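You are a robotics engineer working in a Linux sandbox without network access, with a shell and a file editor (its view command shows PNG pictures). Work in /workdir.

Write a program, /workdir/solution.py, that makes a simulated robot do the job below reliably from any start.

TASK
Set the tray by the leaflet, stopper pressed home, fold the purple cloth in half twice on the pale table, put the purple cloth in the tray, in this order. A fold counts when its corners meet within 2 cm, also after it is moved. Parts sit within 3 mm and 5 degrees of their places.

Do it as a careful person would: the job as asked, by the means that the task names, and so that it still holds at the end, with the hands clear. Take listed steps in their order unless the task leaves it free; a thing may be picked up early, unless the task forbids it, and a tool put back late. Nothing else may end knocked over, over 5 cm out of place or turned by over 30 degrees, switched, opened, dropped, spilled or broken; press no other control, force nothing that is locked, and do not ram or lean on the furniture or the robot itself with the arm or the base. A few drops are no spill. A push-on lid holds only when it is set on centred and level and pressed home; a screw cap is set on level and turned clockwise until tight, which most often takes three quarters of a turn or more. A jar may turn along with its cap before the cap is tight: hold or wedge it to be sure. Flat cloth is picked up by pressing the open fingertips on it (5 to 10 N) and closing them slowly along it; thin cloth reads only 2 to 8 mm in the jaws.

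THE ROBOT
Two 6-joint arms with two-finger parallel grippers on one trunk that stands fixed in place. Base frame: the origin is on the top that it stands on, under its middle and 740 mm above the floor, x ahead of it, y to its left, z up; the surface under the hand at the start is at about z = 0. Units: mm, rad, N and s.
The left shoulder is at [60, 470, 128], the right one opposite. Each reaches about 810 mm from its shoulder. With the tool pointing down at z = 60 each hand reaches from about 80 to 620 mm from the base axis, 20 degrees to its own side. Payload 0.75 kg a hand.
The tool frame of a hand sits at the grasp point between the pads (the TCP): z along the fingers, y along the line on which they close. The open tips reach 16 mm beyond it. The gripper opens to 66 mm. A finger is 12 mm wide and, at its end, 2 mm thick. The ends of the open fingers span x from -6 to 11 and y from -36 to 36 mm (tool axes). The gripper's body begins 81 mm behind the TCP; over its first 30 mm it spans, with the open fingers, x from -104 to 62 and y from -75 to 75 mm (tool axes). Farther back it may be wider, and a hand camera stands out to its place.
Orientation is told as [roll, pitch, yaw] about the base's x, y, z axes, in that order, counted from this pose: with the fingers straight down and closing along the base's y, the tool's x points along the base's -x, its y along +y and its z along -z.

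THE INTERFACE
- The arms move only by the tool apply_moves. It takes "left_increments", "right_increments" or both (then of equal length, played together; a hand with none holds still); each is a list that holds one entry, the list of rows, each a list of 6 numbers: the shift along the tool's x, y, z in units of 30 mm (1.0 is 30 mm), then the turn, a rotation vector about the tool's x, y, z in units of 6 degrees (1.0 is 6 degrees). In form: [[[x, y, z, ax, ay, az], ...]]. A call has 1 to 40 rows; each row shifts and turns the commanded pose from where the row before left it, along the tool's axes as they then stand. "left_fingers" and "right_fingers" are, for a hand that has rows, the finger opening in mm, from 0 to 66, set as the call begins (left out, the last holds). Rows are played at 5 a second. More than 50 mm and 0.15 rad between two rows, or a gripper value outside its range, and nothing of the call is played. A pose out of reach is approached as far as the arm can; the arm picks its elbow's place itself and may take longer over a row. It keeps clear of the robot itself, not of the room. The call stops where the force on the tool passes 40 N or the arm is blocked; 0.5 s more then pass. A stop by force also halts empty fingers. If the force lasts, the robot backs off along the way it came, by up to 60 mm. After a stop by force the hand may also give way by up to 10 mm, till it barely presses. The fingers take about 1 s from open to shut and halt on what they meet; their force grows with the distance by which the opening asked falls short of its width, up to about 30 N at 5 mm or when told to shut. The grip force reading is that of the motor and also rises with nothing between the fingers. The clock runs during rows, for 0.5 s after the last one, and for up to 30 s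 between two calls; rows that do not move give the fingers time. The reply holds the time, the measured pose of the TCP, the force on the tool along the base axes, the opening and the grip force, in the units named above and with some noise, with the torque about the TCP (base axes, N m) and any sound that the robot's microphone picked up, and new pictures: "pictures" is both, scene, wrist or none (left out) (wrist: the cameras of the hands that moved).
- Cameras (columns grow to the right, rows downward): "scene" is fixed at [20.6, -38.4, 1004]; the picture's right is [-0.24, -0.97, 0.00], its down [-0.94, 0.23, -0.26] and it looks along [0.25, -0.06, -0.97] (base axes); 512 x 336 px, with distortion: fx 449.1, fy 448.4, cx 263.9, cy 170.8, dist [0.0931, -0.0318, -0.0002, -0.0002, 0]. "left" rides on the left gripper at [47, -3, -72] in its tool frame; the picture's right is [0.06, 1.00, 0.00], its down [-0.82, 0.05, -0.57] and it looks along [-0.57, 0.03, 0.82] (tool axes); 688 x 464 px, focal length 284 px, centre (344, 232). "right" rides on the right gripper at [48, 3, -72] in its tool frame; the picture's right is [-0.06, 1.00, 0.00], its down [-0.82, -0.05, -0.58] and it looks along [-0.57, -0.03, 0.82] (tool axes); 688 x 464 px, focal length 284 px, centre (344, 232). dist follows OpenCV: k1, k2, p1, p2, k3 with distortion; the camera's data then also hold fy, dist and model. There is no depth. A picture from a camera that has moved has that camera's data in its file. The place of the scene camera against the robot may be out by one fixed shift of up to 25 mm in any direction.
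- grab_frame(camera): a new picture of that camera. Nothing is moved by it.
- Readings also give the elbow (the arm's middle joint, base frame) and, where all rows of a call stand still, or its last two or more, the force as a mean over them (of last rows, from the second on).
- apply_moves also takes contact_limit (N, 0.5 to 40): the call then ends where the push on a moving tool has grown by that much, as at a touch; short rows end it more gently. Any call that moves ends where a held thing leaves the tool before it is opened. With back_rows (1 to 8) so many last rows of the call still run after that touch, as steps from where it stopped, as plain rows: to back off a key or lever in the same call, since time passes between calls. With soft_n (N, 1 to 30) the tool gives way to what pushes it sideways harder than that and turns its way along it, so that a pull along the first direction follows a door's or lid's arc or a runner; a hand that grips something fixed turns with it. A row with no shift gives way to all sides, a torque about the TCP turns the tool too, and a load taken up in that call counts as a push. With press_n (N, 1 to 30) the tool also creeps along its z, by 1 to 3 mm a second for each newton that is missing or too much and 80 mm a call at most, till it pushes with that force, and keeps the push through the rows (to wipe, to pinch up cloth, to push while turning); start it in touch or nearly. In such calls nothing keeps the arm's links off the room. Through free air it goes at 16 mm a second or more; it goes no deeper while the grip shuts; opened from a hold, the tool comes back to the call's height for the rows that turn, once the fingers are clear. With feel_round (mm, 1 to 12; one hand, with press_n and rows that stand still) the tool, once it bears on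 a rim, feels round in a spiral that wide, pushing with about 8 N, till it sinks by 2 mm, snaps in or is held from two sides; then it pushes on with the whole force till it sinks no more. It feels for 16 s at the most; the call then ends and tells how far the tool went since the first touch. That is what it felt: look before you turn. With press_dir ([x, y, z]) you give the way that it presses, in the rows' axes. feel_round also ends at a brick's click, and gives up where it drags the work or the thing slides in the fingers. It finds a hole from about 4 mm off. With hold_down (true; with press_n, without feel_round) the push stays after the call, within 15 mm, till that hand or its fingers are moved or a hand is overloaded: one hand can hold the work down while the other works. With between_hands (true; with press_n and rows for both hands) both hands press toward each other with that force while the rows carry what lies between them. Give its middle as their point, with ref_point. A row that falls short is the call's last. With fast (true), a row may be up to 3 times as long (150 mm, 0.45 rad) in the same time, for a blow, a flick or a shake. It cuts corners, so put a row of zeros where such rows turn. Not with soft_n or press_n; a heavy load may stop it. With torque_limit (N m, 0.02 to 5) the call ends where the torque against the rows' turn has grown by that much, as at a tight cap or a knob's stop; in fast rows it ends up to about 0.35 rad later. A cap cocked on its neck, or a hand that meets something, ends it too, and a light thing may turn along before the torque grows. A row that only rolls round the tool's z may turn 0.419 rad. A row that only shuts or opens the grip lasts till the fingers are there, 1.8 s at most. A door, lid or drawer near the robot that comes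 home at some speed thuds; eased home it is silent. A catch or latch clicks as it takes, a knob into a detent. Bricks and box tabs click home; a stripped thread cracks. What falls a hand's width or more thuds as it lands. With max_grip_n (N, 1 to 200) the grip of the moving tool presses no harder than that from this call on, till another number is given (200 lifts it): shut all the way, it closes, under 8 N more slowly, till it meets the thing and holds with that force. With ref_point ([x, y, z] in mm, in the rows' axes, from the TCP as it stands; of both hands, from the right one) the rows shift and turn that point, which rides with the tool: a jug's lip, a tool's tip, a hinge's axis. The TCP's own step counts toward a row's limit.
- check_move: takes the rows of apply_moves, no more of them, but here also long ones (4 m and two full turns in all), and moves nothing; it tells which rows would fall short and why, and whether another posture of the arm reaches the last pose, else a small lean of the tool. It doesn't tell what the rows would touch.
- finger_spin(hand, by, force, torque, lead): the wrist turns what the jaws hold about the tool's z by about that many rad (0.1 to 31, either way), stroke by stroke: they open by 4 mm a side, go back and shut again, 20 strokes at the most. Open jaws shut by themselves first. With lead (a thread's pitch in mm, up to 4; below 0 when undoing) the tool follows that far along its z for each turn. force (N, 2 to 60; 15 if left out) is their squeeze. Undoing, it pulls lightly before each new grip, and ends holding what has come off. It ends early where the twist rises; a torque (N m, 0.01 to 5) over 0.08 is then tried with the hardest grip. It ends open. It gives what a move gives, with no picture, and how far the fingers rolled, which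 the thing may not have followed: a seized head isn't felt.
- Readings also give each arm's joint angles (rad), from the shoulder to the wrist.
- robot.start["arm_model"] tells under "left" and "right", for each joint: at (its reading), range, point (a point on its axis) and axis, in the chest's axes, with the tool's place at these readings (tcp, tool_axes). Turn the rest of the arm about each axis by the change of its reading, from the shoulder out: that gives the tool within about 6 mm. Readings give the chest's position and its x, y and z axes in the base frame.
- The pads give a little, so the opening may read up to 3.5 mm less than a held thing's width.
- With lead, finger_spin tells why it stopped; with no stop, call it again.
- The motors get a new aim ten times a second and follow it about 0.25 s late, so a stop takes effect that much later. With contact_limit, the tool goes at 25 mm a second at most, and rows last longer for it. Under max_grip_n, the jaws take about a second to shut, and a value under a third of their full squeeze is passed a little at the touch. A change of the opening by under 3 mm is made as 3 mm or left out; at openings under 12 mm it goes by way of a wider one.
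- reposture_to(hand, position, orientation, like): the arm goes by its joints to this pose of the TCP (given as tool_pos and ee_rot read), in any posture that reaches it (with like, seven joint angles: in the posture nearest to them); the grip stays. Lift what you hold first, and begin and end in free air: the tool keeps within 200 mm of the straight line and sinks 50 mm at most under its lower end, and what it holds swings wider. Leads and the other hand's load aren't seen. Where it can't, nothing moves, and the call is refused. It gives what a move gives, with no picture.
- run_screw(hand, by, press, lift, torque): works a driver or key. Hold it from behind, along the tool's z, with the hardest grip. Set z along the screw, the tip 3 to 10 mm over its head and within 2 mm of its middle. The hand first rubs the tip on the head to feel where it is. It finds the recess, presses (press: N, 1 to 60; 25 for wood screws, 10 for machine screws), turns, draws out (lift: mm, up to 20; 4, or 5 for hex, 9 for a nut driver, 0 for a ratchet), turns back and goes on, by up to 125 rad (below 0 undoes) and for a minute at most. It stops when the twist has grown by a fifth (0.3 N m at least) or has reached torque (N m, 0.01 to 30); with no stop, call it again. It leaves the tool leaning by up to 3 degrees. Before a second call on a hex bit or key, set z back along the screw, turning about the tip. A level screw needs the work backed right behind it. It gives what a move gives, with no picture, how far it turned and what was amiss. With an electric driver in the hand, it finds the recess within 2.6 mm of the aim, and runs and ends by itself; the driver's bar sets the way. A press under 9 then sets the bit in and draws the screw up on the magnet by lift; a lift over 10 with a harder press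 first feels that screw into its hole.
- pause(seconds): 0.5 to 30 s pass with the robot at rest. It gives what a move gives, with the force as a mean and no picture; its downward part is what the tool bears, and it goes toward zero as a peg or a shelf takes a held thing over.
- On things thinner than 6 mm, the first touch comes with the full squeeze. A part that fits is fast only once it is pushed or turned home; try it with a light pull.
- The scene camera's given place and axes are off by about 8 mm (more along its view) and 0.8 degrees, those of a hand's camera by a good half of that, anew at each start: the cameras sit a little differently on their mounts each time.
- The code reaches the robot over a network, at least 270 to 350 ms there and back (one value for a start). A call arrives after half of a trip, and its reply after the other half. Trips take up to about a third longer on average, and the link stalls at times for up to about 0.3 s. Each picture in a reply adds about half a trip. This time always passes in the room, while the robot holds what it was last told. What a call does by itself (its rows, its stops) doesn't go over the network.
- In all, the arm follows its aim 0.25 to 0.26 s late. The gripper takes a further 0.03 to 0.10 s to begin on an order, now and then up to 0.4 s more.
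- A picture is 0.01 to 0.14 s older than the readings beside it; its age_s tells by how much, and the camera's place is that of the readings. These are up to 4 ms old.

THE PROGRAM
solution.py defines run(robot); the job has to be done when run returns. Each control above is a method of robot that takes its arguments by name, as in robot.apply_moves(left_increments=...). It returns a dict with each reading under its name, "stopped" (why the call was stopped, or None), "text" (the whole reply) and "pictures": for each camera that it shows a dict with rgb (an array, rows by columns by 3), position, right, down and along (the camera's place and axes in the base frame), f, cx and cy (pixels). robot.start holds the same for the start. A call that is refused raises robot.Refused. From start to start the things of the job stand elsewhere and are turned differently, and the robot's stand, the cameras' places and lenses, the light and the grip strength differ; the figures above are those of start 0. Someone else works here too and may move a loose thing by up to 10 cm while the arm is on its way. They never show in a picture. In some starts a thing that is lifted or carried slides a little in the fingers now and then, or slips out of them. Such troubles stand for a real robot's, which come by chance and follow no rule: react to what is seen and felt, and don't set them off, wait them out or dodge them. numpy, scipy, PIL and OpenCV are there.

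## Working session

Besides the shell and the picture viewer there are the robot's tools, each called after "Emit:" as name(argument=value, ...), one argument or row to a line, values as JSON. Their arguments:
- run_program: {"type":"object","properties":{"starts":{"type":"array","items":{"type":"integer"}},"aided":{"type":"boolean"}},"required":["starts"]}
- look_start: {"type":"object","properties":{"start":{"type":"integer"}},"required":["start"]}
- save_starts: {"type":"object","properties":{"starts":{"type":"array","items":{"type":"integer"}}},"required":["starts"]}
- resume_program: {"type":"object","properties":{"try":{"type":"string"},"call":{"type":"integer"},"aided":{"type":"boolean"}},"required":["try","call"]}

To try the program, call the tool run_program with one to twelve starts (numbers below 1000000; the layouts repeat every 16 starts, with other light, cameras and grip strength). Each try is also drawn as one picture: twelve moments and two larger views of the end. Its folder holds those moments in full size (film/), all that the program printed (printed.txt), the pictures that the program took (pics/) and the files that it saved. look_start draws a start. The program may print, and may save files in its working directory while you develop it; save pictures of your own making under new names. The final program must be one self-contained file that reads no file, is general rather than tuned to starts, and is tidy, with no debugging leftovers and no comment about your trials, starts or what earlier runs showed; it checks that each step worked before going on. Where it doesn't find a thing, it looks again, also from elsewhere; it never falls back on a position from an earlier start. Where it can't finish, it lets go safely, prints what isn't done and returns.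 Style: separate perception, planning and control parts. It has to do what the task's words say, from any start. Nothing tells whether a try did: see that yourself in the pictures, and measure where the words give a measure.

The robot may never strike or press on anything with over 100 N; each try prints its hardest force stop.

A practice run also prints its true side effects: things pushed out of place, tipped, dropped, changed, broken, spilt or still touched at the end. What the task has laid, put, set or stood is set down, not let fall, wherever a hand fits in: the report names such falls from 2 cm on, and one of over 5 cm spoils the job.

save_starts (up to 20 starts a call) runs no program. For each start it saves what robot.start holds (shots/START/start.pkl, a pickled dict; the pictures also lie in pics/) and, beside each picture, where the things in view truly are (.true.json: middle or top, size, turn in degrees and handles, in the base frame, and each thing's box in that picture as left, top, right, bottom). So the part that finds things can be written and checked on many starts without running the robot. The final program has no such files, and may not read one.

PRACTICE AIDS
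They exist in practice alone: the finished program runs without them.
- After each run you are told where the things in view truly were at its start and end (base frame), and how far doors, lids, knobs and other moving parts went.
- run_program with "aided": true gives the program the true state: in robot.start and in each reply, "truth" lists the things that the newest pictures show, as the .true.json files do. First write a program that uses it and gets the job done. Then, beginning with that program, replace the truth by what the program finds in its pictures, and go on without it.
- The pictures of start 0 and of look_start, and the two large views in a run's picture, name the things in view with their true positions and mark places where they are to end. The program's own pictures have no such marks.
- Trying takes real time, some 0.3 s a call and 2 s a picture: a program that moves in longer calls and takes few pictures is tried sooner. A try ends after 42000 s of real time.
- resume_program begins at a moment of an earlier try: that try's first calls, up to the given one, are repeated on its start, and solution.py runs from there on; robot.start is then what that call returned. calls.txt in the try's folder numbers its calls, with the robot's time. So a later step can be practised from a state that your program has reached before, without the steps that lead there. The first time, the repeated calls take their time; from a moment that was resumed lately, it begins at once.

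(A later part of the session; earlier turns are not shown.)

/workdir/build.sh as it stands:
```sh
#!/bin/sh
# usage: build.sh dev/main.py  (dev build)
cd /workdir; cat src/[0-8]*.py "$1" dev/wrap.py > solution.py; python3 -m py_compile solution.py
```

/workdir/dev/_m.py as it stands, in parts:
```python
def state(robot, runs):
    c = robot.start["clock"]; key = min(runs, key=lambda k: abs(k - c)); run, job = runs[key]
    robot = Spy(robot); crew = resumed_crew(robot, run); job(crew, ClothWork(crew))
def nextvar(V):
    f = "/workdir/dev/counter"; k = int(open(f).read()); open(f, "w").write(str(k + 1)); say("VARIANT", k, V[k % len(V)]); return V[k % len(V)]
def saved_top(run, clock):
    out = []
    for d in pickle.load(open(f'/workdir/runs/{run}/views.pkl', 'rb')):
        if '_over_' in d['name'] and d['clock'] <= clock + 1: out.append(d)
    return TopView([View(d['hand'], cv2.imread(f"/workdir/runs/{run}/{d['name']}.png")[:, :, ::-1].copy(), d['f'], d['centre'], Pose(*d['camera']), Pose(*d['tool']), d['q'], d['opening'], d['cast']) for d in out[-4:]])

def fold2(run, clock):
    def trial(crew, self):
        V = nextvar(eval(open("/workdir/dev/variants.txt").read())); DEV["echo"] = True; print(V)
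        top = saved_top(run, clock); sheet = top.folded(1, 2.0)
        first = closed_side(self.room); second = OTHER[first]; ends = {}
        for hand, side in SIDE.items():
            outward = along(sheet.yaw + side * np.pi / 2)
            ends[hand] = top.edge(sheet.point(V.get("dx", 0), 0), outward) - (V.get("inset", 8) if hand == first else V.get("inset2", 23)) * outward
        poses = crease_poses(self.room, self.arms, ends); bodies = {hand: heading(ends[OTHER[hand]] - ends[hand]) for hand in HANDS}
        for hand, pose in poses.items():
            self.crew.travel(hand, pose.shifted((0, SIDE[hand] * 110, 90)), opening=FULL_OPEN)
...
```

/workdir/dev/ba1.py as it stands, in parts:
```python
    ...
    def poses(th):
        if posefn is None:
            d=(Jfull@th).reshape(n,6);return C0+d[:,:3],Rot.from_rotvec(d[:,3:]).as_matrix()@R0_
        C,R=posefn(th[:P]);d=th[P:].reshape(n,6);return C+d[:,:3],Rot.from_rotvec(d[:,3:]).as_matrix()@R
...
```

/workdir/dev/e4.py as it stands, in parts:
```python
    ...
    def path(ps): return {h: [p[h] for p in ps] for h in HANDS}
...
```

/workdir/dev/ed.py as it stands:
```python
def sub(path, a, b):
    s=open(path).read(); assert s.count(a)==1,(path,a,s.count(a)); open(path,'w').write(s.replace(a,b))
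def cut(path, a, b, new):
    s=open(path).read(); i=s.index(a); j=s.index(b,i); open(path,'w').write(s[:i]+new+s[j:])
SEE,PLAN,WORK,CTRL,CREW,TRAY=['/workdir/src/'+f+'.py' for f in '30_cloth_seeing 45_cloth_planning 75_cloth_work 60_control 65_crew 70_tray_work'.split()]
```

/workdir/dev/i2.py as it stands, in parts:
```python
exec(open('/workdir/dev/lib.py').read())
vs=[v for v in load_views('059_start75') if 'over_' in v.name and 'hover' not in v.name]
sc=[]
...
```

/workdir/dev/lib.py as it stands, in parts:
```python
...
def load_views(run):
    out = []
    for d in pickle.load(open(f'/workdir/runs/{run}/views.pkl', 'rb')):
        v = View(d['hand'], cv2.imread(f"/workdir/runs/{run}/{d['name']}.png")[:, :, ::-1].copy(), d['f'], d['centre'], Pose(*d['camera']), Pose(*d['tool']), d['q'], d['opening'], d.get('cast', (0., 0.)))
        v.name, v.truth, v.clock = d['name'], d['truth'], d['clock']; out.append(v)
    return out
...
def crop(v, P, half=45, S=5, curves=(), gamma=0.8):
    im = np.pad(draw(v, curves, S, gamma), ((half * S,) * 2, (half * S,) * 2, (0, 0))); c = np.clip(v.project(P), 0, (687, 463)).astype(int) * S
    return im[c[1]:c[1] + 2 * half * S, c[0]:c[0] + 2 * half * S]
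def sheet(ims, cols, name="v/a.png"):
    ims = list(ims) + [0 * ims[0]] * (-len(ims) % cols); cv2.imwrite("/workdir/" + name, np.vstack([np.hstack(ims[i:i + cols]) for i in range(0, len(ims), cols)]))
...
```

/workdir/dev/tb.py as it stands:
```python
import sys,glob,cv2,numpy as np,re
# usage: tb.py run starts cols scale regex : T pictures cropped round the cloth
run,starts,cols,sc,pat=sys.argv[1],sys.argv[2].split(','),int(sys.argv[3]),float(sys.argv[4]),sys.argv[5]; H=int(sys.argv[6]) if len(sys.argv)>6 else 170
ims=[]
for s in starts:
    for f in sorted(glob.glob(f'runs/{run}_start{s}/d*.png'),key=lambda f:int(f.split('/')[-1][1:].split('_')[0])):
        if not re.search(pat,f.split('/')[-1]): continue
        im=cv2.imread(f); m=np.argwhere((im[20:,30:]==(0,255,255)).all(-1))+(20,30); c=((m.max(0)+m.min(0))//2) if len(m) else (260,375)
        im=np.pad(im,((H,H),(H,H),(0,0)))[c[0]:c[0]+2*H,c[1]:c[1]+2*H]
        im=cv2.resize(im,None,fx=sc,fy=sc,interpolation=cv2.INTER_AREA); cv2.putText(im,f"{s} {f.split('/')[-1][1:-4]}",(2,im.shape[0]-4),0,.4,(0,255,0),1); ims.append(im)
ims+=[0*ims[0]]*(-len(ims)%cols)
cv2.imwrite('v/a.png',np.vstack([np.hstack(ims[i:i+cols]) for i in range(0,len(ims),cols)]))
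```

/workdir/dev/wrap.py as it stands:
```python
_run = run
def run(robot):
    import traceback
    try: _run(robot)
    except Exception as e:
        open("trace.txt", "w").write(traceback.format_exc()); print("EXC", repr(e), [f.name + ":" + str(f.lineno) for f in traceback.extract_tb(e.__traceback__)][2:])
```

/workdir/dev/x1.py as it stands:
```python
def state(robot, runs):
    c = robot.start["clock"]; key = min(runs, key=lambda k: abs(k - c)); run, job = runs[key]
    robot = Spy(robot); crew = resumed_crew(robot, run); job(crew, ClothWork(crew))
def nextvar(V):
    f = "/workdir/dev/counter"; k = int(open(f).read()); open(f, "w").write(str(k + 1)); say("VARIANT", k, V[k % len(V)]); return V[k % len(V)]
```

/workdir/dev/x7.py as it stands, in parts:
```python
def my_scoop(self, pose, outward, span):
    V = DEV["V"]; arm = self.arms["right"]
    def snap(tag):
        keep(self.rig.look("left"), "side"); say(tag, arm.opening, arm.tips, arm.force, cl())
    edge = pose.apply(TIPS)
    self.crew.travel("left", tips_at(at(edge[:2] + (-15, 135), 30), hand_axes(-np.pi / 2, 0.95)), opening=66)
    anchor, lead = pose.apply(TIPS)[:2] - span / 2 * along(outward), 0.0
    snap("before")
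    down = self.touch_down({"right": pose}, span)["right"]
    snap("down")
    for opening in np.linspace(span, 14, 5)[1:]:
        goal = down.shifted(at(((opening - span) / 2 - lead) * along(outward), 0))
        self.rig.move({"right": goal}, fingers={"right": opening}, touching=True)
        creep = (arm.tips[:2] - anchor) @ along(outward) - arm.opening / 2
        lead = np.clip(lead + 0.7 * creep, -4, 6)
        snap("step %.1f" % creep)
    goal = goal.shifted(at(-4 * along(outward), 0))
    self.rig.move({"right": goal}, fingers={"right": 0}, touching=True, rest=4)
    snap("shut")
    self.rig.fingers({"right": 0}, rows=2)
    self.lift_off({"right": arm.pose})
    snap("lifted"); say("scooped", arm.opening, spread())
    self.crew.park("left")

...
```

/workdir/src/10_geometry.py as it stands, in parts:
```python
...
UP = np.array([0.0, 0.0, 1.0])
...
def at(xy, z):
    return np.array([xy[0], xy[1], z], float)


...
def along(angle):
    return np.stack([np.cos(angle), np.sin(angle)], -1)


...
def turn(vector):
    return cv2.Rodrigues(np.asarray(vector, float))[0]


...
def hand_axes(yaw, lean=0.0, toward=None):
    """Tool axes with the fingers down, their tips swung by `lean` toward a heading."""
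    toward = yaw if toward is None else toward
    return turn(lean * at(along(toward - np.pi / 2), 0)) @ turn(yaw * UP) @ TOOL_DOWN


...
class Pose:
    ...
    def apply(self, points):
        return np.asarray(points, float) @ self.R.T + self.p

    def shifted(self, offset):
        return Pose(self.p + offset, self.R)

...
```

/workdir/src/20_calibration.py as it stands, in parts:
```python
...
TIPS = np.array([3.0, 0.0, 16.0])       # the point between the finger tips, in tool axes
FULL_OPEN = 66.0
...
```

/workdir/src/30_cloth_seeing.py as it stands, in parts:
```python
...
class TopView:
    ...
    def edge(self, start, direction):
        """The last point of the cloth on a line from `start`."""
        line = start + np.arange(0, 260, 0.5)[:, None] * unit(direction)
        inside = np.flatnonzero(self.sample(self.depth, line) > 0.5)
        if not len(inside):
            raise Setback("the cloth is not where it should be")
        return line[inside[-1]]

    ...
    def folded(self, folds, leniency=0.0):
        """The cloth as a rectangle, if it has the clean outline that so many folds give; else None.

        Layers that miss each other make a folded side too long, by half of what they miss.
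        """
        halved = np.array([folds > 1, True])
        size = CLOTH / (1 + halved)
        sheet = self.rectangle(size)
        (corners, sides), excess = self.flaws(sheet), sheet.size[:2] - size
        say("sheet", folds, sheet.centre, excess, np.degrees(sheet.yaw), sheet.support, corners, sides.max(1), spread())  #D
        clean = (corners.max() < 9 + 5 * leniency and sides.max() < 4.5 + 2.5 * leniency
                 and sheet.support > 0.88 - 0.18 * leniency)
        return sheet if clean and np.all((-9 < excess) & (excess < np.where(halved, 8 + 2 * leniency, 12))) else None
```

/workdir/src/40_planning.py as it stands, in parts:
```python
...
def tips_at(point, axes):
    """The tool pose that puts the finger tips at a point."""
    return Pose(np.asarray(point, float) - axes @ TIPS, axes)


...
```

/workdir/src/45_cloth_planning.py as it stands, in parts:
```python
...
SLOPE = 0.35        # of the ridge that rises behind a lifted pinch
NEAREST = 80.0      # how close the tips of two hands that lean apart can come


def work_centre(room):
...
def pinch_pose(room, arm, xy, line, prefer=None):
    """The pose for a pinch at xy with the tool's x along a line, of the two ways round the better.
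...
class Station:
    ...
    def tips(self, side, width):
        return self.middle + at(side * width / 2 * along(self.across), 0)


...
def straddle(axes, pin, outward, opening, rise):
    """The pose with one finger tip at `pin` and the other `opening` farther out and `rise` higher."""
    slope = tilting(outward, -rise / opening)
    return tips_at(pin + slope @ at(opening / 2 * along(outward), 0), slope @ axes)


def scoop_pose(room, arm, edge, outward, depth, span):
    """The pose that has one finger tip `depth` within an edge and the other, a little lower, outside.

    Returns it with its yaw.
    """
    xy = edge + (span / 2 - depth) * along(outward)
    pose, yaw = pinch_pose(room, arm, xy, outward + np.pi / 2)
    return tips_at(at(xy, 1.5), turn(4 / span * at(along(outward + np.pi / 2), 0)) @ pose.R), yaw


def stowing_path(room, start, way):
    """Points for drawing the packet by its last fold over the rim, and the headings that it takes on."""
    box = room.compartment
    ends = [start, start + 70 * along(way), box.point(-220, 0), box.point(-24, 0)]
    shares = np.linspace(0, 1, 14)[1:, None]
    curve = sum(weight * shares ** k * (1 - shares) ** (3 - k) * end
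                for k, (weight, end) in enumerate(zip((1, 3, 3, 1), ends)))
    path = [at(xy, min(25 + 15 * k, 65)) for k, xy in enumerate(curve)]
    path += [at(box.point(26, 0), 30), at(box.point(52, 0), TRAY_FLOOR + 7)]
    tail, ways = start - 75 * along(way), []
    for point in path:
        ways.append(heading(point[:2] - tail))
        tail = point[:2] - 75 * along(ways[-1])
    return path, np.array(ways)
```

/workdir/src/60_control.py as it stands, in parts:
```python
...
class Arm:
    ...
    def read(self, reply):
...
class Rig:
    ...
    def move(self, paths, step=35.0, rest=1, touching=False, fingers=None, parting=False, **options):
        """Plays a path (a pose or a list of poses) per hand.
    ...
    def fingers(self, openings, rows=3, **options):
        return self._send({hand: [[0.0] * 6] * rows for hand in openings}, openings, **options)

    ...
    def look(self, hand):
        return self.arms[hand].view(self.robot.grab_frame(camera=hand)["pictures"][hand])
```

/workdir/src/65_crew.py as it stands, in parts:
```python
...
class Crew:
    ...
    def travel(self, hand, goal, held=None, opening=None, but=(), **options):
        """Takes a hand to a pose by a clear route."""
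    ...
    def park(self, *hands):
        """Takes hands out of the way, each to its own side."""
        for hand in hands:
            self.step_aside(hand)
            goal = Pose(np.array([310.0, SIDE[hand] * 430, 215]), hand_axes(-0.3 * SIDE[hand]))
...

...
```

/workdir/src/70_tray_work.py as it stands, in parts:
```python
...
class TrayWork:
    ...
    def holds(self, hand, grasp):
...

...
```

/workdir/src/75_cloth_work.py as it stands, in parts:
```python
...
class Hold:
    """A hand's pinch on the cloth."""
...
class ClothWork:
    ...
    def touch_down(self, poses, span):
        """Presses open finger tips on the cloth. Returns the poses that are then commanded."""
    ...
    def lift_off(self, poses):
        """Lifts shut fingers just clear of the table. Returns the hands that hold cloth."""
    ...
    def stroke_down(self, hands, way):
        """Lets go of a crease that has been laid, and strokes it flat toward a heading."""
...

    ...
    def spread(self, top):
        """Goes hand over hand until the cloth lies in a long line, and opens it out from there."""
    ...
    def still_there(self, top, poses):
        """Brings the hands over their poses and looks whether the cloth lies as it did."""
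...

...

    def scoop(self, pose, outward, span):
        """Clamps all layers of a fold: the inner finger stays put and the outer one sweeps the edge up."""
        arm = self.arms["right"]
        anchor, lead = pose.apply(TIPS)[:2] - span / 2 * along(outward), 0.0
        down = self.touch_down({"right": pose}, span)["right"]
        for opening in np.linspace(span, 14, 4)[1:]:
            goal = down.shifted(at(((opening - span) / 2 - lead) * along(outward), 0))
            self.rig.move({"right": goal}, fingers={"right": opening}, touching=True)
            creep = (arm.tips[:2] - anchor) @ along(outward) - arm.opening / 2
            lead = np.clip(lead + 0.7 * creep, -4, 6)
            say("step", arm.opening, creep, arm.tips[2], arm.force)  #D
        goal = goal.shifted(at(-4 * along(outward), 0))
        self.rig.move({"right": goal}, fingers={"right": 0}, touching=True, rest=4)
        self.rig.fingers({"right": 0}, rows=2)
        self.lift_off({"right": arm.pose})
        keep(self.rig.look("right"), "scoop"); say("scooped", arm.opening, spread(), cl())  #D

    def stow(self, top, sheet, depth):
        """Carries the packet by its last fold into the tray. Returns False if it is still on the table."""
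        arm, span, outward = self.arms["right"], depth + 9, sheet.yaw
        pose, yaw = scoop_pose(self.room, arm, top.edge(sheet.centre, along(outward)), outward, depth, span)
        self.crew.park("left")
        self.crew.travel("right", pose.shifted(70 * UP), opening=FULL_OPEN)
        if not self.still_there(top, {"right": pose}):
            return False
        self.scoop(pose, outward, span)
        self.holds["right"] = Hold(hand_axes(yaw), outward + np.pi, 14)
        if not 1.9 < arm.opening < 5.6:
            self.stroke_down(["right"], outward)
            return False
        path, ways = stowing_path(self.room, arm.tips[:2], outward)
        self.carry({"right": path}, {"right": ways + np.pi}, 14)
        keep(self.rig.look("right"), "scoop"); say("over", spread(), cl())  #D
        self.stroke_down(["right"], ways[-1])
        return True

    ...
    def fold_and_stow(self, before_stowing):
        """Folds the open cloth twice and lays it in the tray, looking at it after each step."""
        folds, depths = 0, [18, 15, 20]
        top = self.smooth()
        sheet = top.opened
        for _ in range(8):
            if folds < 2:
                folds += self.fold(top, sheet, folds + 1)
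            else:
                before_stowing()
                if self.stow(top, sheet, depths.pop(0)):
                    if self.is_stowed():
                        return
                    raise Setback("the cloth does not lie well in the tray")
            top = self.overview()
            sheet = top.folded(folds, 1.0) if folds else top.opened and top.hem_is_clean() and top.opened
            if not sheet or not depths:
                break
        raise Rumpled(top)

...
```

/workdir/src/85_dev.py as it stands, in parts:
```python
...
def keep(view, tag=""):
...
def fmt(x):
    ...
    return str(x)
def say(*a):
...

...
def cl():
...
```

View /workdir/v/a.png

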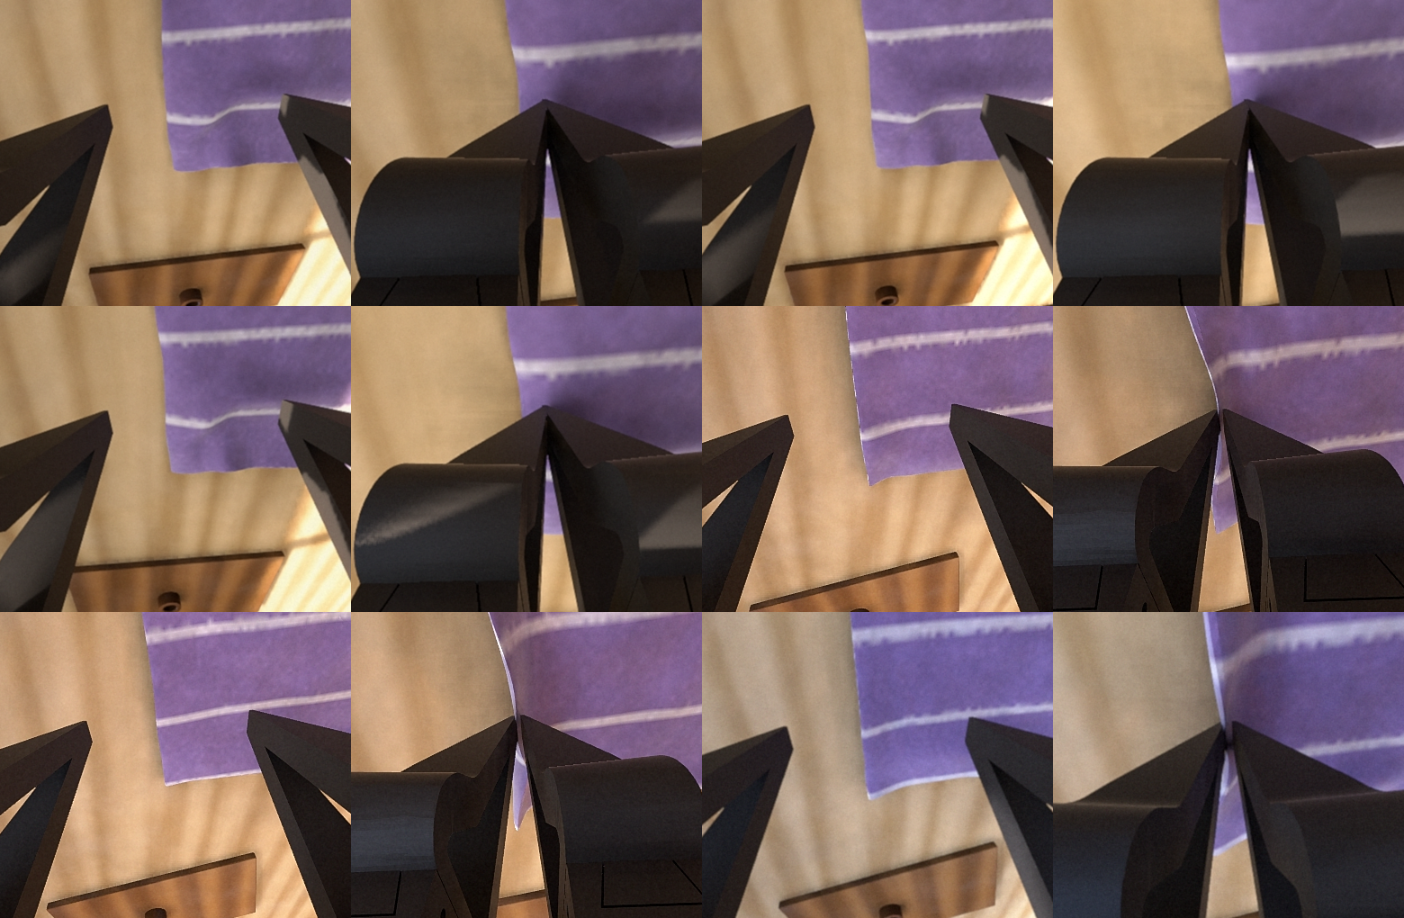

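```bash
cd /workdir && sed -n '1,6p' dev/x9.py > dev/x10.py && cat >> dev/x10.py <<'EOF'
def scooping(run, clock):
    def trial(crew, self):
        V = nextvar(eval(open("/workdir/dev/variants.txt").read())); print(V)
        top = saved_top(run, clock); sheet = top.folded(2, 2.0); arm = self.arms["right"]
        depth = V.get("depth", 18); span = depth + 9; outward = sheet.yaw
        xy = top.edge(sheet.centre, along(outward)) + (span / 2 - depth) * along(outward)
        pose, yaw = pinch_pose(self.room, arm, xy, outward + np.pi / 2)
        pose = tips_at(at(xy, 1.5), turn(V.get("tilt", 4) / span * at(along(outward + np.pi / 2), 0)) @ pose.R)
        def snap(tag):
            keep(self.rig.look("left"), "side"); print(tag, fmt((arm.opening, arm.tips, arm.force[2])), cl()[6:60])
        self.crew.travel("left", tips_at(at(xy + (-15, 135), 30), hand_axes(-np.pi / 2, 0.95)), opening=66)
        anchor, lead = pose.apply(TIPS)[:2] - span / 2 * along(outward), 0.0
        snap("before")
        down = self.touch_down({"right": pose}, span)["right"]
        snap("down")
        for opening in np.linspace(span, 14, 4)[1:]:
            goal = down.shifted(at(((opening - span) / 2 - lead) * along(outward), 0))
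            self.rig.move({"right": goal}, fingers={"right": opening}, touching=True)
            creep = (arm.tips[:2] - anchor) @ along(outward) - arm.opening / 2
            lead = np.clip(lead + 0.7 * creep, -4, 6)
            snap("step %.1f" % creep)
        goal = goal.shifted(at(-4 * along(outward), 0))
        self.rig.move({"right": goal}, fingers={"right": 0}, touching=True, rest=4)
        self.rig.fingers({"right": 0}, rows=2)
        self.lift_off({"right": arm.pose})
        snap("lifted"); print(spread())
    return run, trial

def run(robot): state(robot, {1016: scooping("064_start95", 1016), 880: scooping("059_start75", 880)})
EOF
echo '[dict(tilt=1), dict(tilt=4), dict(tilt=-1)]' > dev/variants.txt; echo 0 > dev/counter; cat dev/x1.py dev/x10.py > dev/_m.py && ./build.sh dev/_m.py; cat > dev/j6.py <<'EOF'
exec(open('/workdir/dev/lib.py').read())
ims=[]
for r in sys.argv[1].split(','):
    run=os.path.basename(glob.glob(f'/workdir/runs/{r}_*')[0]); vs=[v for v in load_views(run) if '_side_' in v.name]
    P=vs[0].tool.apply(TIPS)+(15,-135,-20)
    row=[crop(v,P,40,3) for v in vs][-6:]; ims+=row+[0*row[0]]*(6-len(row))
sheet(ims,6)
EOF
```

```text
(no output)
```

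Emit:
resume_program(
  try="064_start95",
  call=399,
  aided=true,
)

```text
start 95: the program ran to its end; ended at 1043 s after 17 calls; force stops 0; side effects: none; picture: runs/078_start95/film.png
truly, at the start (base frame, mm): compress tray middle [309.0, -362.0, 11.0], turned -79.0 degrees; teal flask middle [472.0, -31.0, 17.0], turned 67.0 degrees; dipping bowl middle [206.0, 246.0, 29.0], turned -36.0 degrees; cork stopper middle [314.0, 233.0, 21.0], turned -93.0 degrees; purple cloth middle [367.0, 41.0, 19.0], its own corners [[376.0, 73.0, 1.0], [347.0, -47.0, 13.0], [302.0, -66.0, 1.0], [290.0, 110.0, 1.0]], 31% lying open; pale table top [335.0, -60.0, 0.0], turned -90.0 degrees; tray top [301.0, -318.0, 8.0], turned -79.0 degrees; small board middle [304.0, 233.0, 10.0], turned -93.0 degrees; leaflet middle [634.0, -87.0, 133.0], turned -90.0 degrees; yellow t-shirt middle [324.0, 445.0, 35.0], its own corners (two of the hem, then the upper outer ends) [[263.0, 443.0, 2.0], [320.0, 448.0, 1.0], [357.0, 352.0, 1.0], [280.0, 516.0, 1.0]], the middle of its top edge [407.0, 431.0, 2.0], 19% lying open
truly, at the end (base frame, mm): compress tray middle [310.0, -362.0, 11.0], turned -79.0 degrees; teal flask middle [380.0, -452.0, 44.0], turned 95.0 degrees; dipping bowl middle [284.0, -471.0, 29.0], turned -142.0 degrees; cork stopper middle [380.0, -452.0, 81.0], turned -179.0 degrees; purple cloth middle [257.0, -16.0, 3.0], its own corners [[190.0, -81.0, 3.0], [184.0, -78.0, 2.0], [185.0, -90.0, 1.0], [197.0, -92.0, 1.0]], 27% lying open; pale table top [335.0, -60.0, 0.0], turned -90.0 degrees; tray top [301.0, -318.0, 8.0], turned -79.0 degrees; small board middle [304.0, 234.0, 10.0], turned -93.0 degrees; yellow t-shirt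 middle [324.0, 445.0, 35.0], its own corners (two of the hem, then the upper outer ends) [[263.0, 443.0, 2.0], [320.0, 448.0, 1.0], [357.0, 352.0, 1.0], [280.0, 516.0, 1.0]], the middle of its top edge [407.0, 431.0, 2.0], 19% lying open; leaflet middle [634.0, -87.0, 133.0], turned -90.0 degrees
{'tilt': 1}
before (66.1 [335 -163 231] -5) (185 -82 2) (182 -78 2) (182 -90 1) (194 -93 1) open 0
down (27.2 [329 -11.9 -1.2] 6) (185 -82 3) (182 -78 2) (182 -90 1) (194 -93 1) open 0
step 1.8 (22.1 [328 -11.2 -1.1] 1.9) (187 -82 3) (183 -78 2) (184 -90 1) (196 -93 1) open 0
step 0.7 (18.2 [325 -12.0 -1.0] 2.3) (188 -81 3) (184 -78 2) (185 -90 1) (197 -92 1) open 0
step 0.1 (14.3 [322 -12.1 -0.7] 2.1) (188 -81 3) (184 -78 2) (185 -90 1) (197 -92 1) open 0
lifted (0 [319 -11.3 5.8] -4.49) (190 -81 3) (184 -78 2) (185 -90 1) (197 -92 1) open 0
TRUE pairs 7 10 max 19
```

```bash
cd /workdir && python3 dev/j6.py 078
```

```text
(no output)
```

View /workdir/v/a.png

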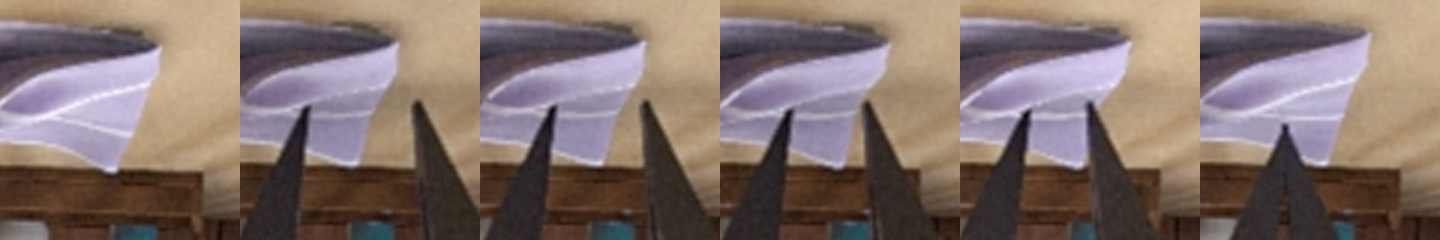

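```bash
cd /workdir && python3 - <<'EOF'
s=open('dev/x10.py').read()
a=s.index("        for opening in np.linspace(span, 14, 4)[1:]:"); b=s.index('        self.rig.fingers({"right": 0}, rows=2)')
s=s[:a]+'''        push = down.p - pose.p; R0 = pinch_pose(self.room, arm, xy, outward + np.pi / 2)[0].R
        def stand(opening, roll, lead):
            slope = turn(roll * at(along(outward + np.pi / 2), 0)); half = slope @ at(opening / 2 * along(outward), 0)
            return tips_at(at(anchor - lead * along(outward), max(V.get("thick", 2), -2 * half[2]) - 0.5) + half, slope @ R0).shifted(push)
        for opening, roll in V["steps"]:
            self.rig.move({"right": stand(max(opening, 6), roll, lead)}, fingers={"right": opening}, touching=True, rest=1 if opening else 4)
            creep = (arm.tips[:2] - anchor) @ along(outward) - arm.opening / 2
            lead = np.clip(lead + 0.7 * creep, -4, 6)
            snap("step %.1f" % creep)
'''+s[b:]
open('dev/x10.py','w').write(s)
EOF
echo '[dict(depth=21, tilt=5, steps=((24,.2),(18,.25),(14,-.05),(0,-.3))), dict(depth=21, tilt=5, steps=((24,.2),(18,.2),(0,-.2)))]' > dev/variants.txt; echo 0 > dev/counter; cat dev/x1.py dev/x10.py > dev/_m.py && ./build.sh dev/_m.py
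```

```text
(no output)
```

Emit:
resume_program(
  try="064_start95",
  call=399,
  aided=true,
)

```text
start 95: the program ran to its end; ended at 1052 s after 23 calls; force stops 0; side effects: none; picture: runs/079_start95/film.png
truly, at the start (base frame, mm): compress tray middle [309.0, -362.0, 11.0], turned -79.0 degrees; teal flask middle [472.0, -31.0, 17.0], turned 67.0 degrees; dipping bowl middle [206.0, 246.0, 29.0], turned -36.0 degrees; cork stopper middle [314.0, 233.0, 21.0], turned -93.0 degrees; purple cloth middle [367.0, 41.0, 19.0], its own corners [[376.0, 73.0, 1.0], [347.0, -47.0, 13.0], [302.0, -66.0, 1.0], [290.0, 110.0, 1.0]], 31% lying open; pale table top [335.0, -60.0, 0.0], turned -90.0 degrees; tray top [301.0, -318.0, 8.0], turned -79.0 degrees; small board middle [304.0, 233.0, 10.0], turned -93.0 degrees; leaflet middle [634.0, -87.0, 133.0], turned -90.0 degrees; yellow t-shirt middle [324.0, 445.0, 35.0], its own corners (two of the hem, then the upper outer ends) [[263.0, 443.0, 2.0], [320.0, 448.0, 1.0], [357.0, 352.0, 1.0], [280.0, 516.0, 1.0]], the middle of its top edge [407.0, 431.0, 2.0], 19% lying open
truly, at the end (base frame, mm): compress tray middle [310.0, -362.0, 11.0], turned -79.0 degrees; teal flask middle [380.0, -452.0, 44.0], turned 95.0 degrees; dipping bowl middle [284.0, -471.0, 29.0], turned -142.0 degrees; cork stopper middle [380.0, -452.0, 81.0], turned -179.0 degrees; purple cloth middle [252.0, -17.0, 3.0], its own corners [[183.0, -82.0, 3.0], [180.0, -79.0, 2.0], [180.0, -91.0, 1.0], [192.0, -93.0, 1.0]], 27% lying open; pale table top [335.0, -60.0, 0.0], turned -90.0 degrees; tray top [301.0, -318.0, 8.0], turned -79.0 degrees; small board middle [304.0, 234.0, 10.0], turned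 -93.0 degrees; yellow t-shirt middle [324.0, 445.0, 35.0], its own corners (two of the hem, then the upper outer ends) [[263.0, 443.0, 2.0], [320.0, 448.0, 1.0], [357.0, 352.0, 1.0], [280.0, 516.0, 1.0]], the middle of its top edge [407.0, 431.0, 2.0], 19% lying open; leaflet middle [634.0, -87.0, 133.0], turned -90.0 degrees
{'depth': 21, 'tilt': 5, 'steps': ((24, 0.2), (18, 0.25), (14, -0.05), (0, -0.3))}
before (66.1 [335 -163 231] -5) (185 -82 2) (182 -78 2) (182 -90 1) (194 -93 1) open 0
down (29.7 [328 -11.1 -0.3] 9.1) (185 -82 2) (182 -78 2) (182 -90 1) (194 -93 1) open 0
step 2.2 (23.5 [326 -10.6 -0.4] 1.2) (185 -82 3) (182 -78 2) (182 -90 1) (194 -93 1) open 0
step 1.1 (17.6 [322 -10.5 -0.6] 0.1) (185 -82 3) (181 -78 2) (182 -90 1) (194 -93 1) open 0
step -0.4 (14.6 [319 -11.1 -0.1] 1.4) (181 -83 2) (178 -79 2) (179 -91 1) (191 -94 1) open 0
step 3.0 (0 [315 -11.4 -0.0] 0.72) (183 -83 3) (180 -79 2) (180 -91 1) (192 -93 1) open 0
lifted (0 [315 -9.6 9.3] -4.49) (183 -82 3) (180 -79 2) (180 -91 1) (192 -93 1) open 0
TRUE pairs 4 10 max 18
```

```bash
cd /workdir && sed -i 's/crop(v,P,40,3)/crop(v,P,30,4)[::-1]/' dev/j6.py && python3 dev/j6.py 079
```

```text
(no output)
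```

View /workdir/v/a.png

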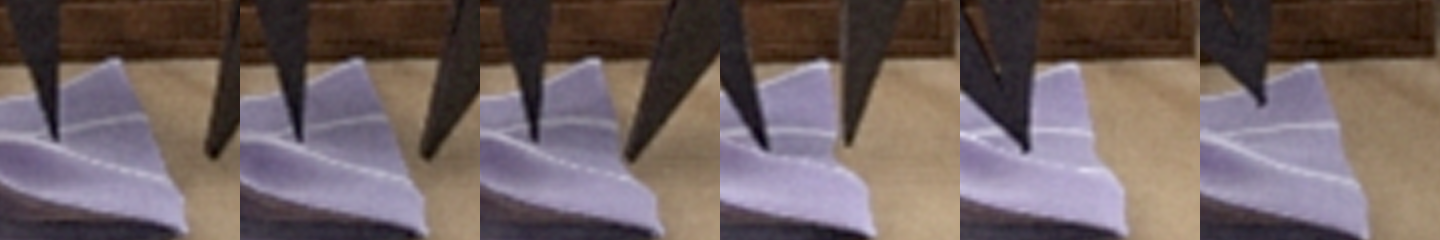

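```bash
cd /workdir && echo '[dict(depth=21, tilt=6, steps=((24,.25),(18,.35),(0,.35))), dict(depth=23, tilt=5, steps=((24,.2),(17,.22),(0,-.1)))]' > dev/variants.txt; echo 0 > dev/counter
```

```text
(no output)
```

Emit:
resume_program(
  try="064_start95",
  call=399,
  aided=true,
)

```text
start 95: the program ran to its end; ended at 1045 s after 18 calls; force stops 0; side effects: compress cloth is still touched; picture: runs/080_start95/film.png
truly, at the start (base frame, mm): compress tray middle [309.0, -362.0, 11.0], turned -79.0 degrees; teal flask middle [472.0, -31.0, 17.0], turned 67.0 degrees; dipping bowl middle [206.0, 246.0, 29.0], turned -36.0 degrees; cork stopper middle [314.0, 233.0, 21.0], turned -93.0 degrees; purple cloth middle [367.0, 41.0, 19.0], its own corners [[376.0, 73.0, 1.0], [347.0, -47.0, 13.0], [302.0, -66.0, 1.0], [290.0, 110.0, 1.0]], 31% lying open; pale table top [335.0, -60.0, 0.0], turned -90.0 degrees; tray top [301.0, -318.0, 8.0], turned -79.0 degrees; small board middle [304.0, 233.0, 10.0], turned -93.0 degrees; leaflet middle [634.0, -87.0, 133.0], turned -90.0 degrees; yellow t-shirt middle [324.0, 445.0, 35.0], its own corners (two of the hem, then the upper outer ends) [[263.0, 443.0, 2.0], [320.0, 448.0, 1.0], [357.0, 352.0, 1.0], [280.0, 516.0, 1.0]], the middle of its top edge [407.0, 431.0, 2.0], 19% lying open
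truly, at the end (base frame, mm): compress tray middle [310.0, -362.0, 11.0], turned -79.0 degrees; teal flask middle [380.0, -452.0, 44.0], turned 95.0 degrees; dipping bowl middle [284.0, -471.0, 29.0], turned -142.0 degrees; cork stopper middle [380.0, -452.0, 81.0], turned -179.0 degrees; purple cloth middle [251.0, -17.0, 4.0], its own corners [[183.0, -83.0, 3.0], [180.0, -80.0, 2.0], [181.0, -92.0, 1.0], [193.0, -94.0, 1.0]], 26% lying open; pale table top [335.0, -60.0, 0.0], turned -90.0 degrees; tray top [301.0, -318.0, 8.0], turned -79.0 degrees; small board middle [304.0, 234.0, 10.0], turned -93.0 degrees; yellow t-shirt middle [324.0, 445.0, 35.0], its own corners (two of the hem, then the upper outer ends) [[263.0, 443.0, 2.0], [320.0, 448.0, 1.0], [357.0, 352.0, 1.0], [280.0, 516.0, 1.0]], the middle of its top edge [407.0, 431.0, 2.0], 19% lying open; leaflet middle [634.0, -87.0, 133.0], turned -90.0 degrees
{'depth': 21, 'tilt': 6, 'steps': ((24, 0.25), (18, 0.35), (0, 0.35))}
before (66.1 [335 -163 231] -5) (185 -82 2) (182 -78 2) (182 -90 1) (194 -93 1) open 0
down (29.7 [328 -11.3 -0.1] 13) (185 -82 2) (182 -78 2) (182 -90 1) (194 -93 1) open 0
step 2.2 (23.8 [326 -12.2 0.1] 1.3) (185 -82 2) (182 -78 2) (182 -90 1) (194 -93 1) open 0
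step 0.5 (17.9 [322 -12.3 0.6] 1.2) (185 -82 2) (182 -78 2) (182 -90 1) (194 -93 1) open 0
step -0.7 (7.6 [315 -12.5 0.1] 2.8) (182 -83 2) (179 -79 2) (180 -91 1) (192 -94 1) open 0
lifted (2.2 [316 -11.6 9.7] -4.1) (183 -83 3) (180 -80 2) (181 -92 1) (193 -94 1) open 0
TRUE pairs 4 9 max 19
```

Emit:
resume_program(
  try="064_start95",
  call=399,
  aided=true,
)

```text
start 95: the program ran to its end; ended at 1045 s after 18 calls; force stops 0; side effects: compress cloth is still touched; picture: runs/081_start95/film.png
truly, at the start (base frame, mm): compress tray middle [309.0, -362.0, 11.0], turned -79.0 degrees; teal flask middle [472.0, -31.0, 17.0], turned 67.0 degrees; dipping bowl middle [206.0, 246.0, 29.0], turned -36.0 degrees; cork stopper middle [314.0, 233.0, 21.0], turned -93.0 degrees; purple cloth middle [367.0, 41.0, 19.0], its own corners [[376.0, 73.0, 1.0], [347.0, -47.0, 13.0], [302.0, -66.0, 1.0], [290.0, 110.0, 1.0]], 31% lying open; pale table top [335.0, -60.0, 0.0], turned -90.0 degrees; tray top [301.0, -318.0, 8.0], turned -79.0 degrees; small board middle [304.0, 233.0, 10.0], turned -93.0 degrees; leaflet middle [634.0, -87.0, 133.0], turned -90.0 degrees; yellow t-shirt middle [324.0, 445.0, 35.0], its own corners (two of the hem, then the upper outer ends) [[263.0, 443.0, 2.0], [320.0, 448.0, 1.0], [357.0, 352.0, 1.0], [280.0, 516.0, 1.0]], the middle of its top edge [407.0, 431.0, 2.0], 19% lying open
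truly, at the end (base frame, mm): compress tray middle [310.0, -362.0, 11.0], turned -79.0 degrees; teal flask middle [380.0, -452.0, 44.0], turned 95.0 degrees; dipping bowl middle [284.0, -471.0, 29.0], turned -142.0 degrees; cork stopper middle [380.0, -452.0, 81.0], turned -179.0 degrees; purple cloth middle [251.0, -15.0, 4.0], its own corners [[184.0, -83.0, 2.0], [182.0, -79.0, 2.0], [183.0, -91.0, 1.0], [195.0, -93.0, 1.0]], 25% lying open; pale table top [335.0, -60.0, 0.0], turned -90.0 degrees; tray top [301.0, -318.0, 8.0], turned -79.0 degrees; small board middle [304.0, 234.0, 10.0], turned -93.0 degrees; yellow t-shirt middle [324.0, 445.0, 35.0], its own corners (two of the hem, then the upper outer ends) [[263.0, 443.0, 2.0], [320.0, 448.0, 1.0], [357.0, 352.0, 1.0], [280.0, 516.0, 1.0]], the middle of its top edge [407.0, 431.0, 2.0], 19% lying open; leaflet middle [634.0, -87.0, 133.0], turned -90.0 degrees
{'depth': 23, 'tilt': 5, 'steps': ((24, 0.2), (17, 0.22), (0, -0.1))}
before (66.1 [335 -163 231] -5) (185 -82 2) (182 -78 2) (182 -90 1) (194 -93 1) open 0
down (31.4 [325 -15.6 -0.5] 10.3) (185 -82 2) (182 -78 2) (182 -90 1) (194 -93 1) open 0
step 5.2 (24.6 [328 -15.6 -0.4] 6) (185 -82 3) (182 -78 2) (182 -90 1) (194 -93 1) open 0
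step 6.5 (17.6 [325 -15.6 -1.1] 10.7) (186 -82 3) (182 -78 2) (182 -90 1) (194 -93 1) open 0
step -0.4 (2.2 [311 -12.8 7.9] 9.06) (186 -83 3) (183 -79 2) (184 -91 1) (196 -94 1) open 0
lifted (2 [310 -15.1 12.6] -3.88) (184 -83 2) (182 -79 2) (183 -91 1) (195 -93 1) open 0
TRUE pairs 4 8 max 19
```

```bash
cd /workdir && python3 dev/j6.py 080,081
```

```text
(no output)
```

View /workdir/v/a.png

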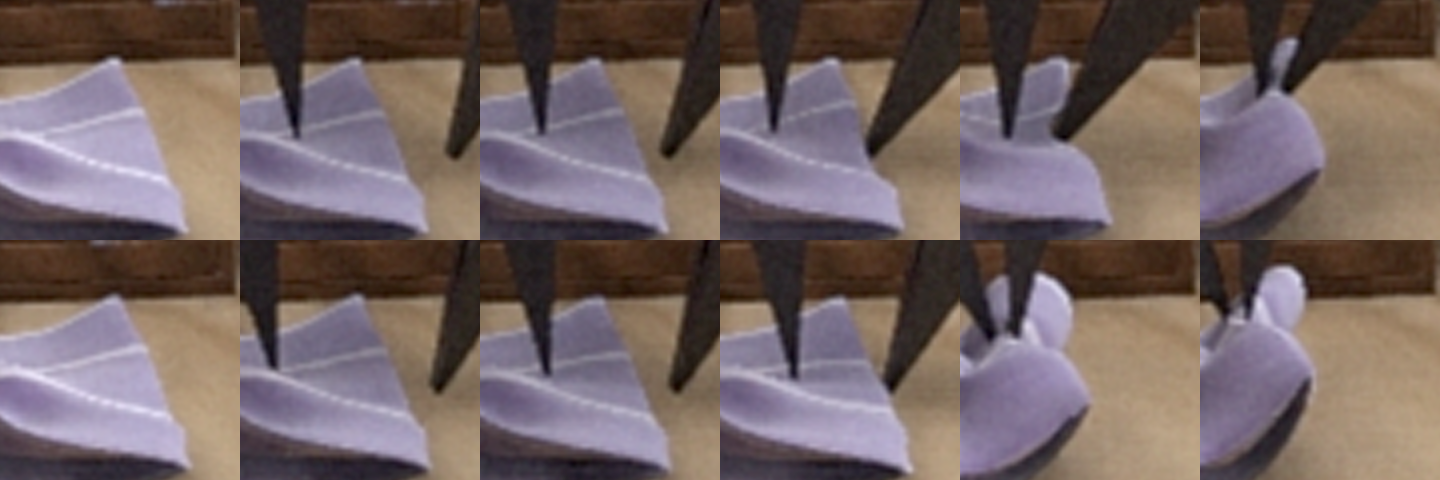

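```bash
cd /workdir && cat > /tmp/p3.py <<'EOF'
exec(open('dev/ed.py').read())
cut(PLAN, 'def scoop_pose(', 'def stowing_path(', '''def scoop_poses(axes, edge, outward, depth, roll):
    """Poses by opening: one finger tip stays `depth` within an edge, the other sweeps in along the table."""
    pin = edge - depth * along(outward)
    return {opening: straddle(axes, at(pin, roll * opening - 0.5), outward, opening, -roll * opening)
            for opening in (depth + 9, depth + 3, depth - 3, 6)}


''')
cut(WORK, '    def scoop(self', '        path, ways = stowing_path(', '''    def scoop(self, poses, outward):
        """Clamps all layers of a fold: the inner finger stays put and the outer one sweeps the edge up."""
        arm, lead, ((span, first), *steps, (_, last)) = self.arms["right"], 0.0, poses.items()
        push, out = self.touch_down({"right": first}, span)["right"].p - first.p, at(along(outward), 0)
        for opening, pose in steps:
            self.rig.move({"right": pose.shifted(push - lead * out)}, fingers={"right": opening}, touching=True)
            lead = np.clip(lead + 0.7 * (arm.tips - pose.apply(TIPS)) @ out, -4, 6)
            say("step", arm.opening, arm.tips - pose.apply(TIPS), arm.force)  #D
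        self.rig.move({"right": last.shifted(push - lead * out)}, fingers={"right": 0}, touching=True, rest=4)
        self.rig.fingers({"right": 0}, rows=2)
        self.lift_off({"right": arm.pose})
        keep(self.rig.look("right"), "scoop"); say("scooped", arm.opening, spread(), cl())  #D

    def stow(self, top, sheet, depth, roll):
        """Carries the packet by its last fold into the tray. Returns False if it is still on the table."""
        arm, outward = self.arms["right"], sheet.yaw
        edge = top.edge(sheet.centre, along(outward))
        pose, yaw = pinch_pose(self.room, arm, edge, outward + np.pi / 2)
        self.crew.park("left")
        self.crew.travel("right", pose.shifted(70 * UP), opening=FULL_OPEN)
        if not self.still_there(top, {"right": pose}):
            return False
        self.scoop(scoop_poses(pose.R, edge, outward, depth, roll), outward)
        self.holds["right"] = Hold(hand_axes(yaw), outward + np.pi, 14)
        if not 1.5 < arm.opening < 5.6:
            self.stroke_down(["right"], outward)
            return False
''')
sub(WORK,'folds, depths = 0, [18, 15, 20]','folds, scoops = 0, list(SCOOPS)')
sub(WORK,'self.stow(top, sheet, depths.pop(0))','self.stow(top, sheet, *scoops.pop(0))')
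sub(WORK,'if not sheet or not depths:','if not sheet or not scoops:')
sub(PLAN,'''NEAREST = 80.0      # how close the tips of two hands that lean apart can come
''','''NEAREST = 80.0      # how close the tips of two hands that lean apart can come
SCOOPS = [(19, 0.25), (21, 0.35), (18, 0.15), (22, 0.3)]    # depth and roll of the tries to take the packet
''')
sub(SEE,'sheet.support > 0.88 - 0.18 * leniency','sheet.support > 0.85 - 0.15 * leniency')
EOF
python3 /tmp/p3.py; python3 dev/tb.py 064 84 6 0.32 'Tline|Tpair' | tail -3
```

```text
(no output)
```

View /workdir/v/a.png

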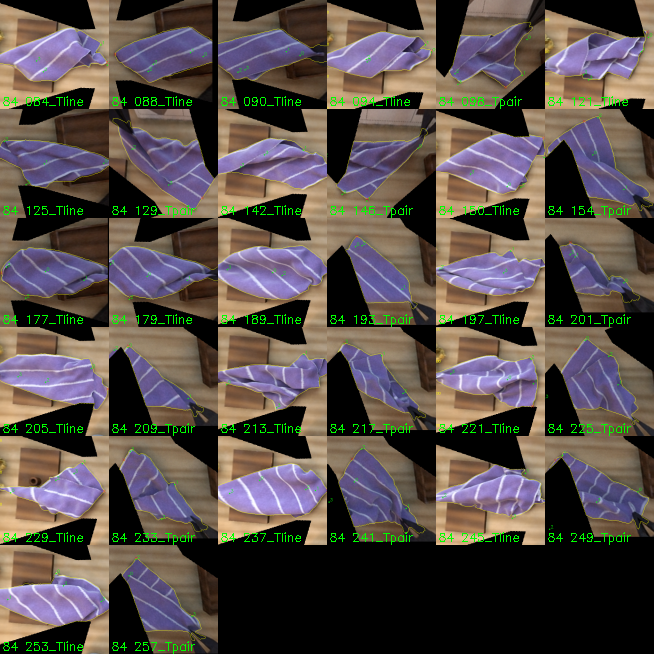

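```bash
cd /workdir; grep -h " line \| pair \|hung 0" runs/064_start84/log.txt | cut -c1-140 | head -24
```

```text
149 t=380 line left 302 cloth (229 -30 1) (292 -10 3) (208 170 9) (242 191 9) open 0.29 top 68
164 t=425 line right 255 cloth (245 -392 42) (257 -352 25) (198 -220 3) (221 -236 1) open 0.27 top 92
168 t=447 line right 267 cloth (243 -306 44) (255 -263 26) (191 -112 1) (198 -134 1) open 0.29 top 85
183 t=490 line left 290 cloth (274 -12 1) (296 7 1) (251 192 11) (243 189 10) open 0.29 top 59
199 t=534 pair 146 stt cloth (417 -198 24) (305 -183 1) (310 27 2) (277 18 12) open 0.34 top 62
223 t=620 line left 298 cloth (344 -2 18) (299 20 1) (227 201 9) (211 185 19) open 0.3 top 76
237 t=665 line right 317 cloth (241 -392 72) (239 -206 1) (309 -81 3) (174 -149 32) open 0.32 top 73
250 t=703 pair 259 sth= cloth (414 -232 11) (203 -85 10) (398 108 1) (286 -6 16) open 0.5 top 50
257 t=727 hung 0 [84 71 277] cloth (114 -171 56) (64 -181 264) (75 103 222) (60 72 99) open 0.16 top 300
277 t=792 line left 339 cloth (207 -65 1) (291 21 1) (238 217 47) (276 142 15) open 0.36 top 73
290 t=830 pair 235 sht cloth (412 -220 18) (247 -60 6) (383 74 14) (268 17 15) open 0.39 top 56
304 t=876 line left 326 cloth (192 77 10) (283 -38 7) (190 34 6) (231 192 9) open 0.38 top 50
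317 t=916 pair 229 mth= cloth (236 -97 5) (128 -194 29) (352 -113 4) (193 69 11) open 0.5 top 56
348 t=1019 line right 283 cloth (260 -226 13) (233 -346 39) (177 -164 1) (274 -104 32) open 0.33 top 77
352 t=1041 line right 287 cloth (247 -163 1) (235 -288 40) (175 -107 1) (285 -48 28) open 0.36 top 78
394 t=1142 line left 327 cloth (237 121 2) (239 -58 5) (228 91 1) (246 262 63) open 0.43 top 64
407 t=1183 pair 220 mht cloth (284 -50 2) (151 -195 16) (287 -70 1) (143 91 36) open 0.42 top 63
419 t=1224 line left 322 cloth (260 -47 1) (312 63 1) (256 284 19) (244 85 1) open 0.31 top 59
436 t=1273 pair 177 mtt cloth (132 -220 6) (213 -68 3) (85 63 1) (220 -52 1) open 0.34 top 52
449 t=1319 line left 314 cloth (263 19 1) (201 -38 24) (220 162 9) (237 248 25) open 0.4 top 55
465 t=1372 pair 218 mht cloth (285 -31 3) (125 -219 41) (276 12 4) (108 57 39) open 0.4 top 51
480 t=1416 line left 342 cloth (221 258 30) (314 17 1) (262 -70 1) (148 102 1) open 0.33 top 58
492 t=1453 pair 241 mtt cloth (142 85 1) (272 -141 4) (154 -208 35) (309 -24 10) open 0.34 top 51
507 t=1494 line left 271 cloth (241 99 6) (228 18 8) (305 27 11) (259 276 63) open 0.34 top 65
```

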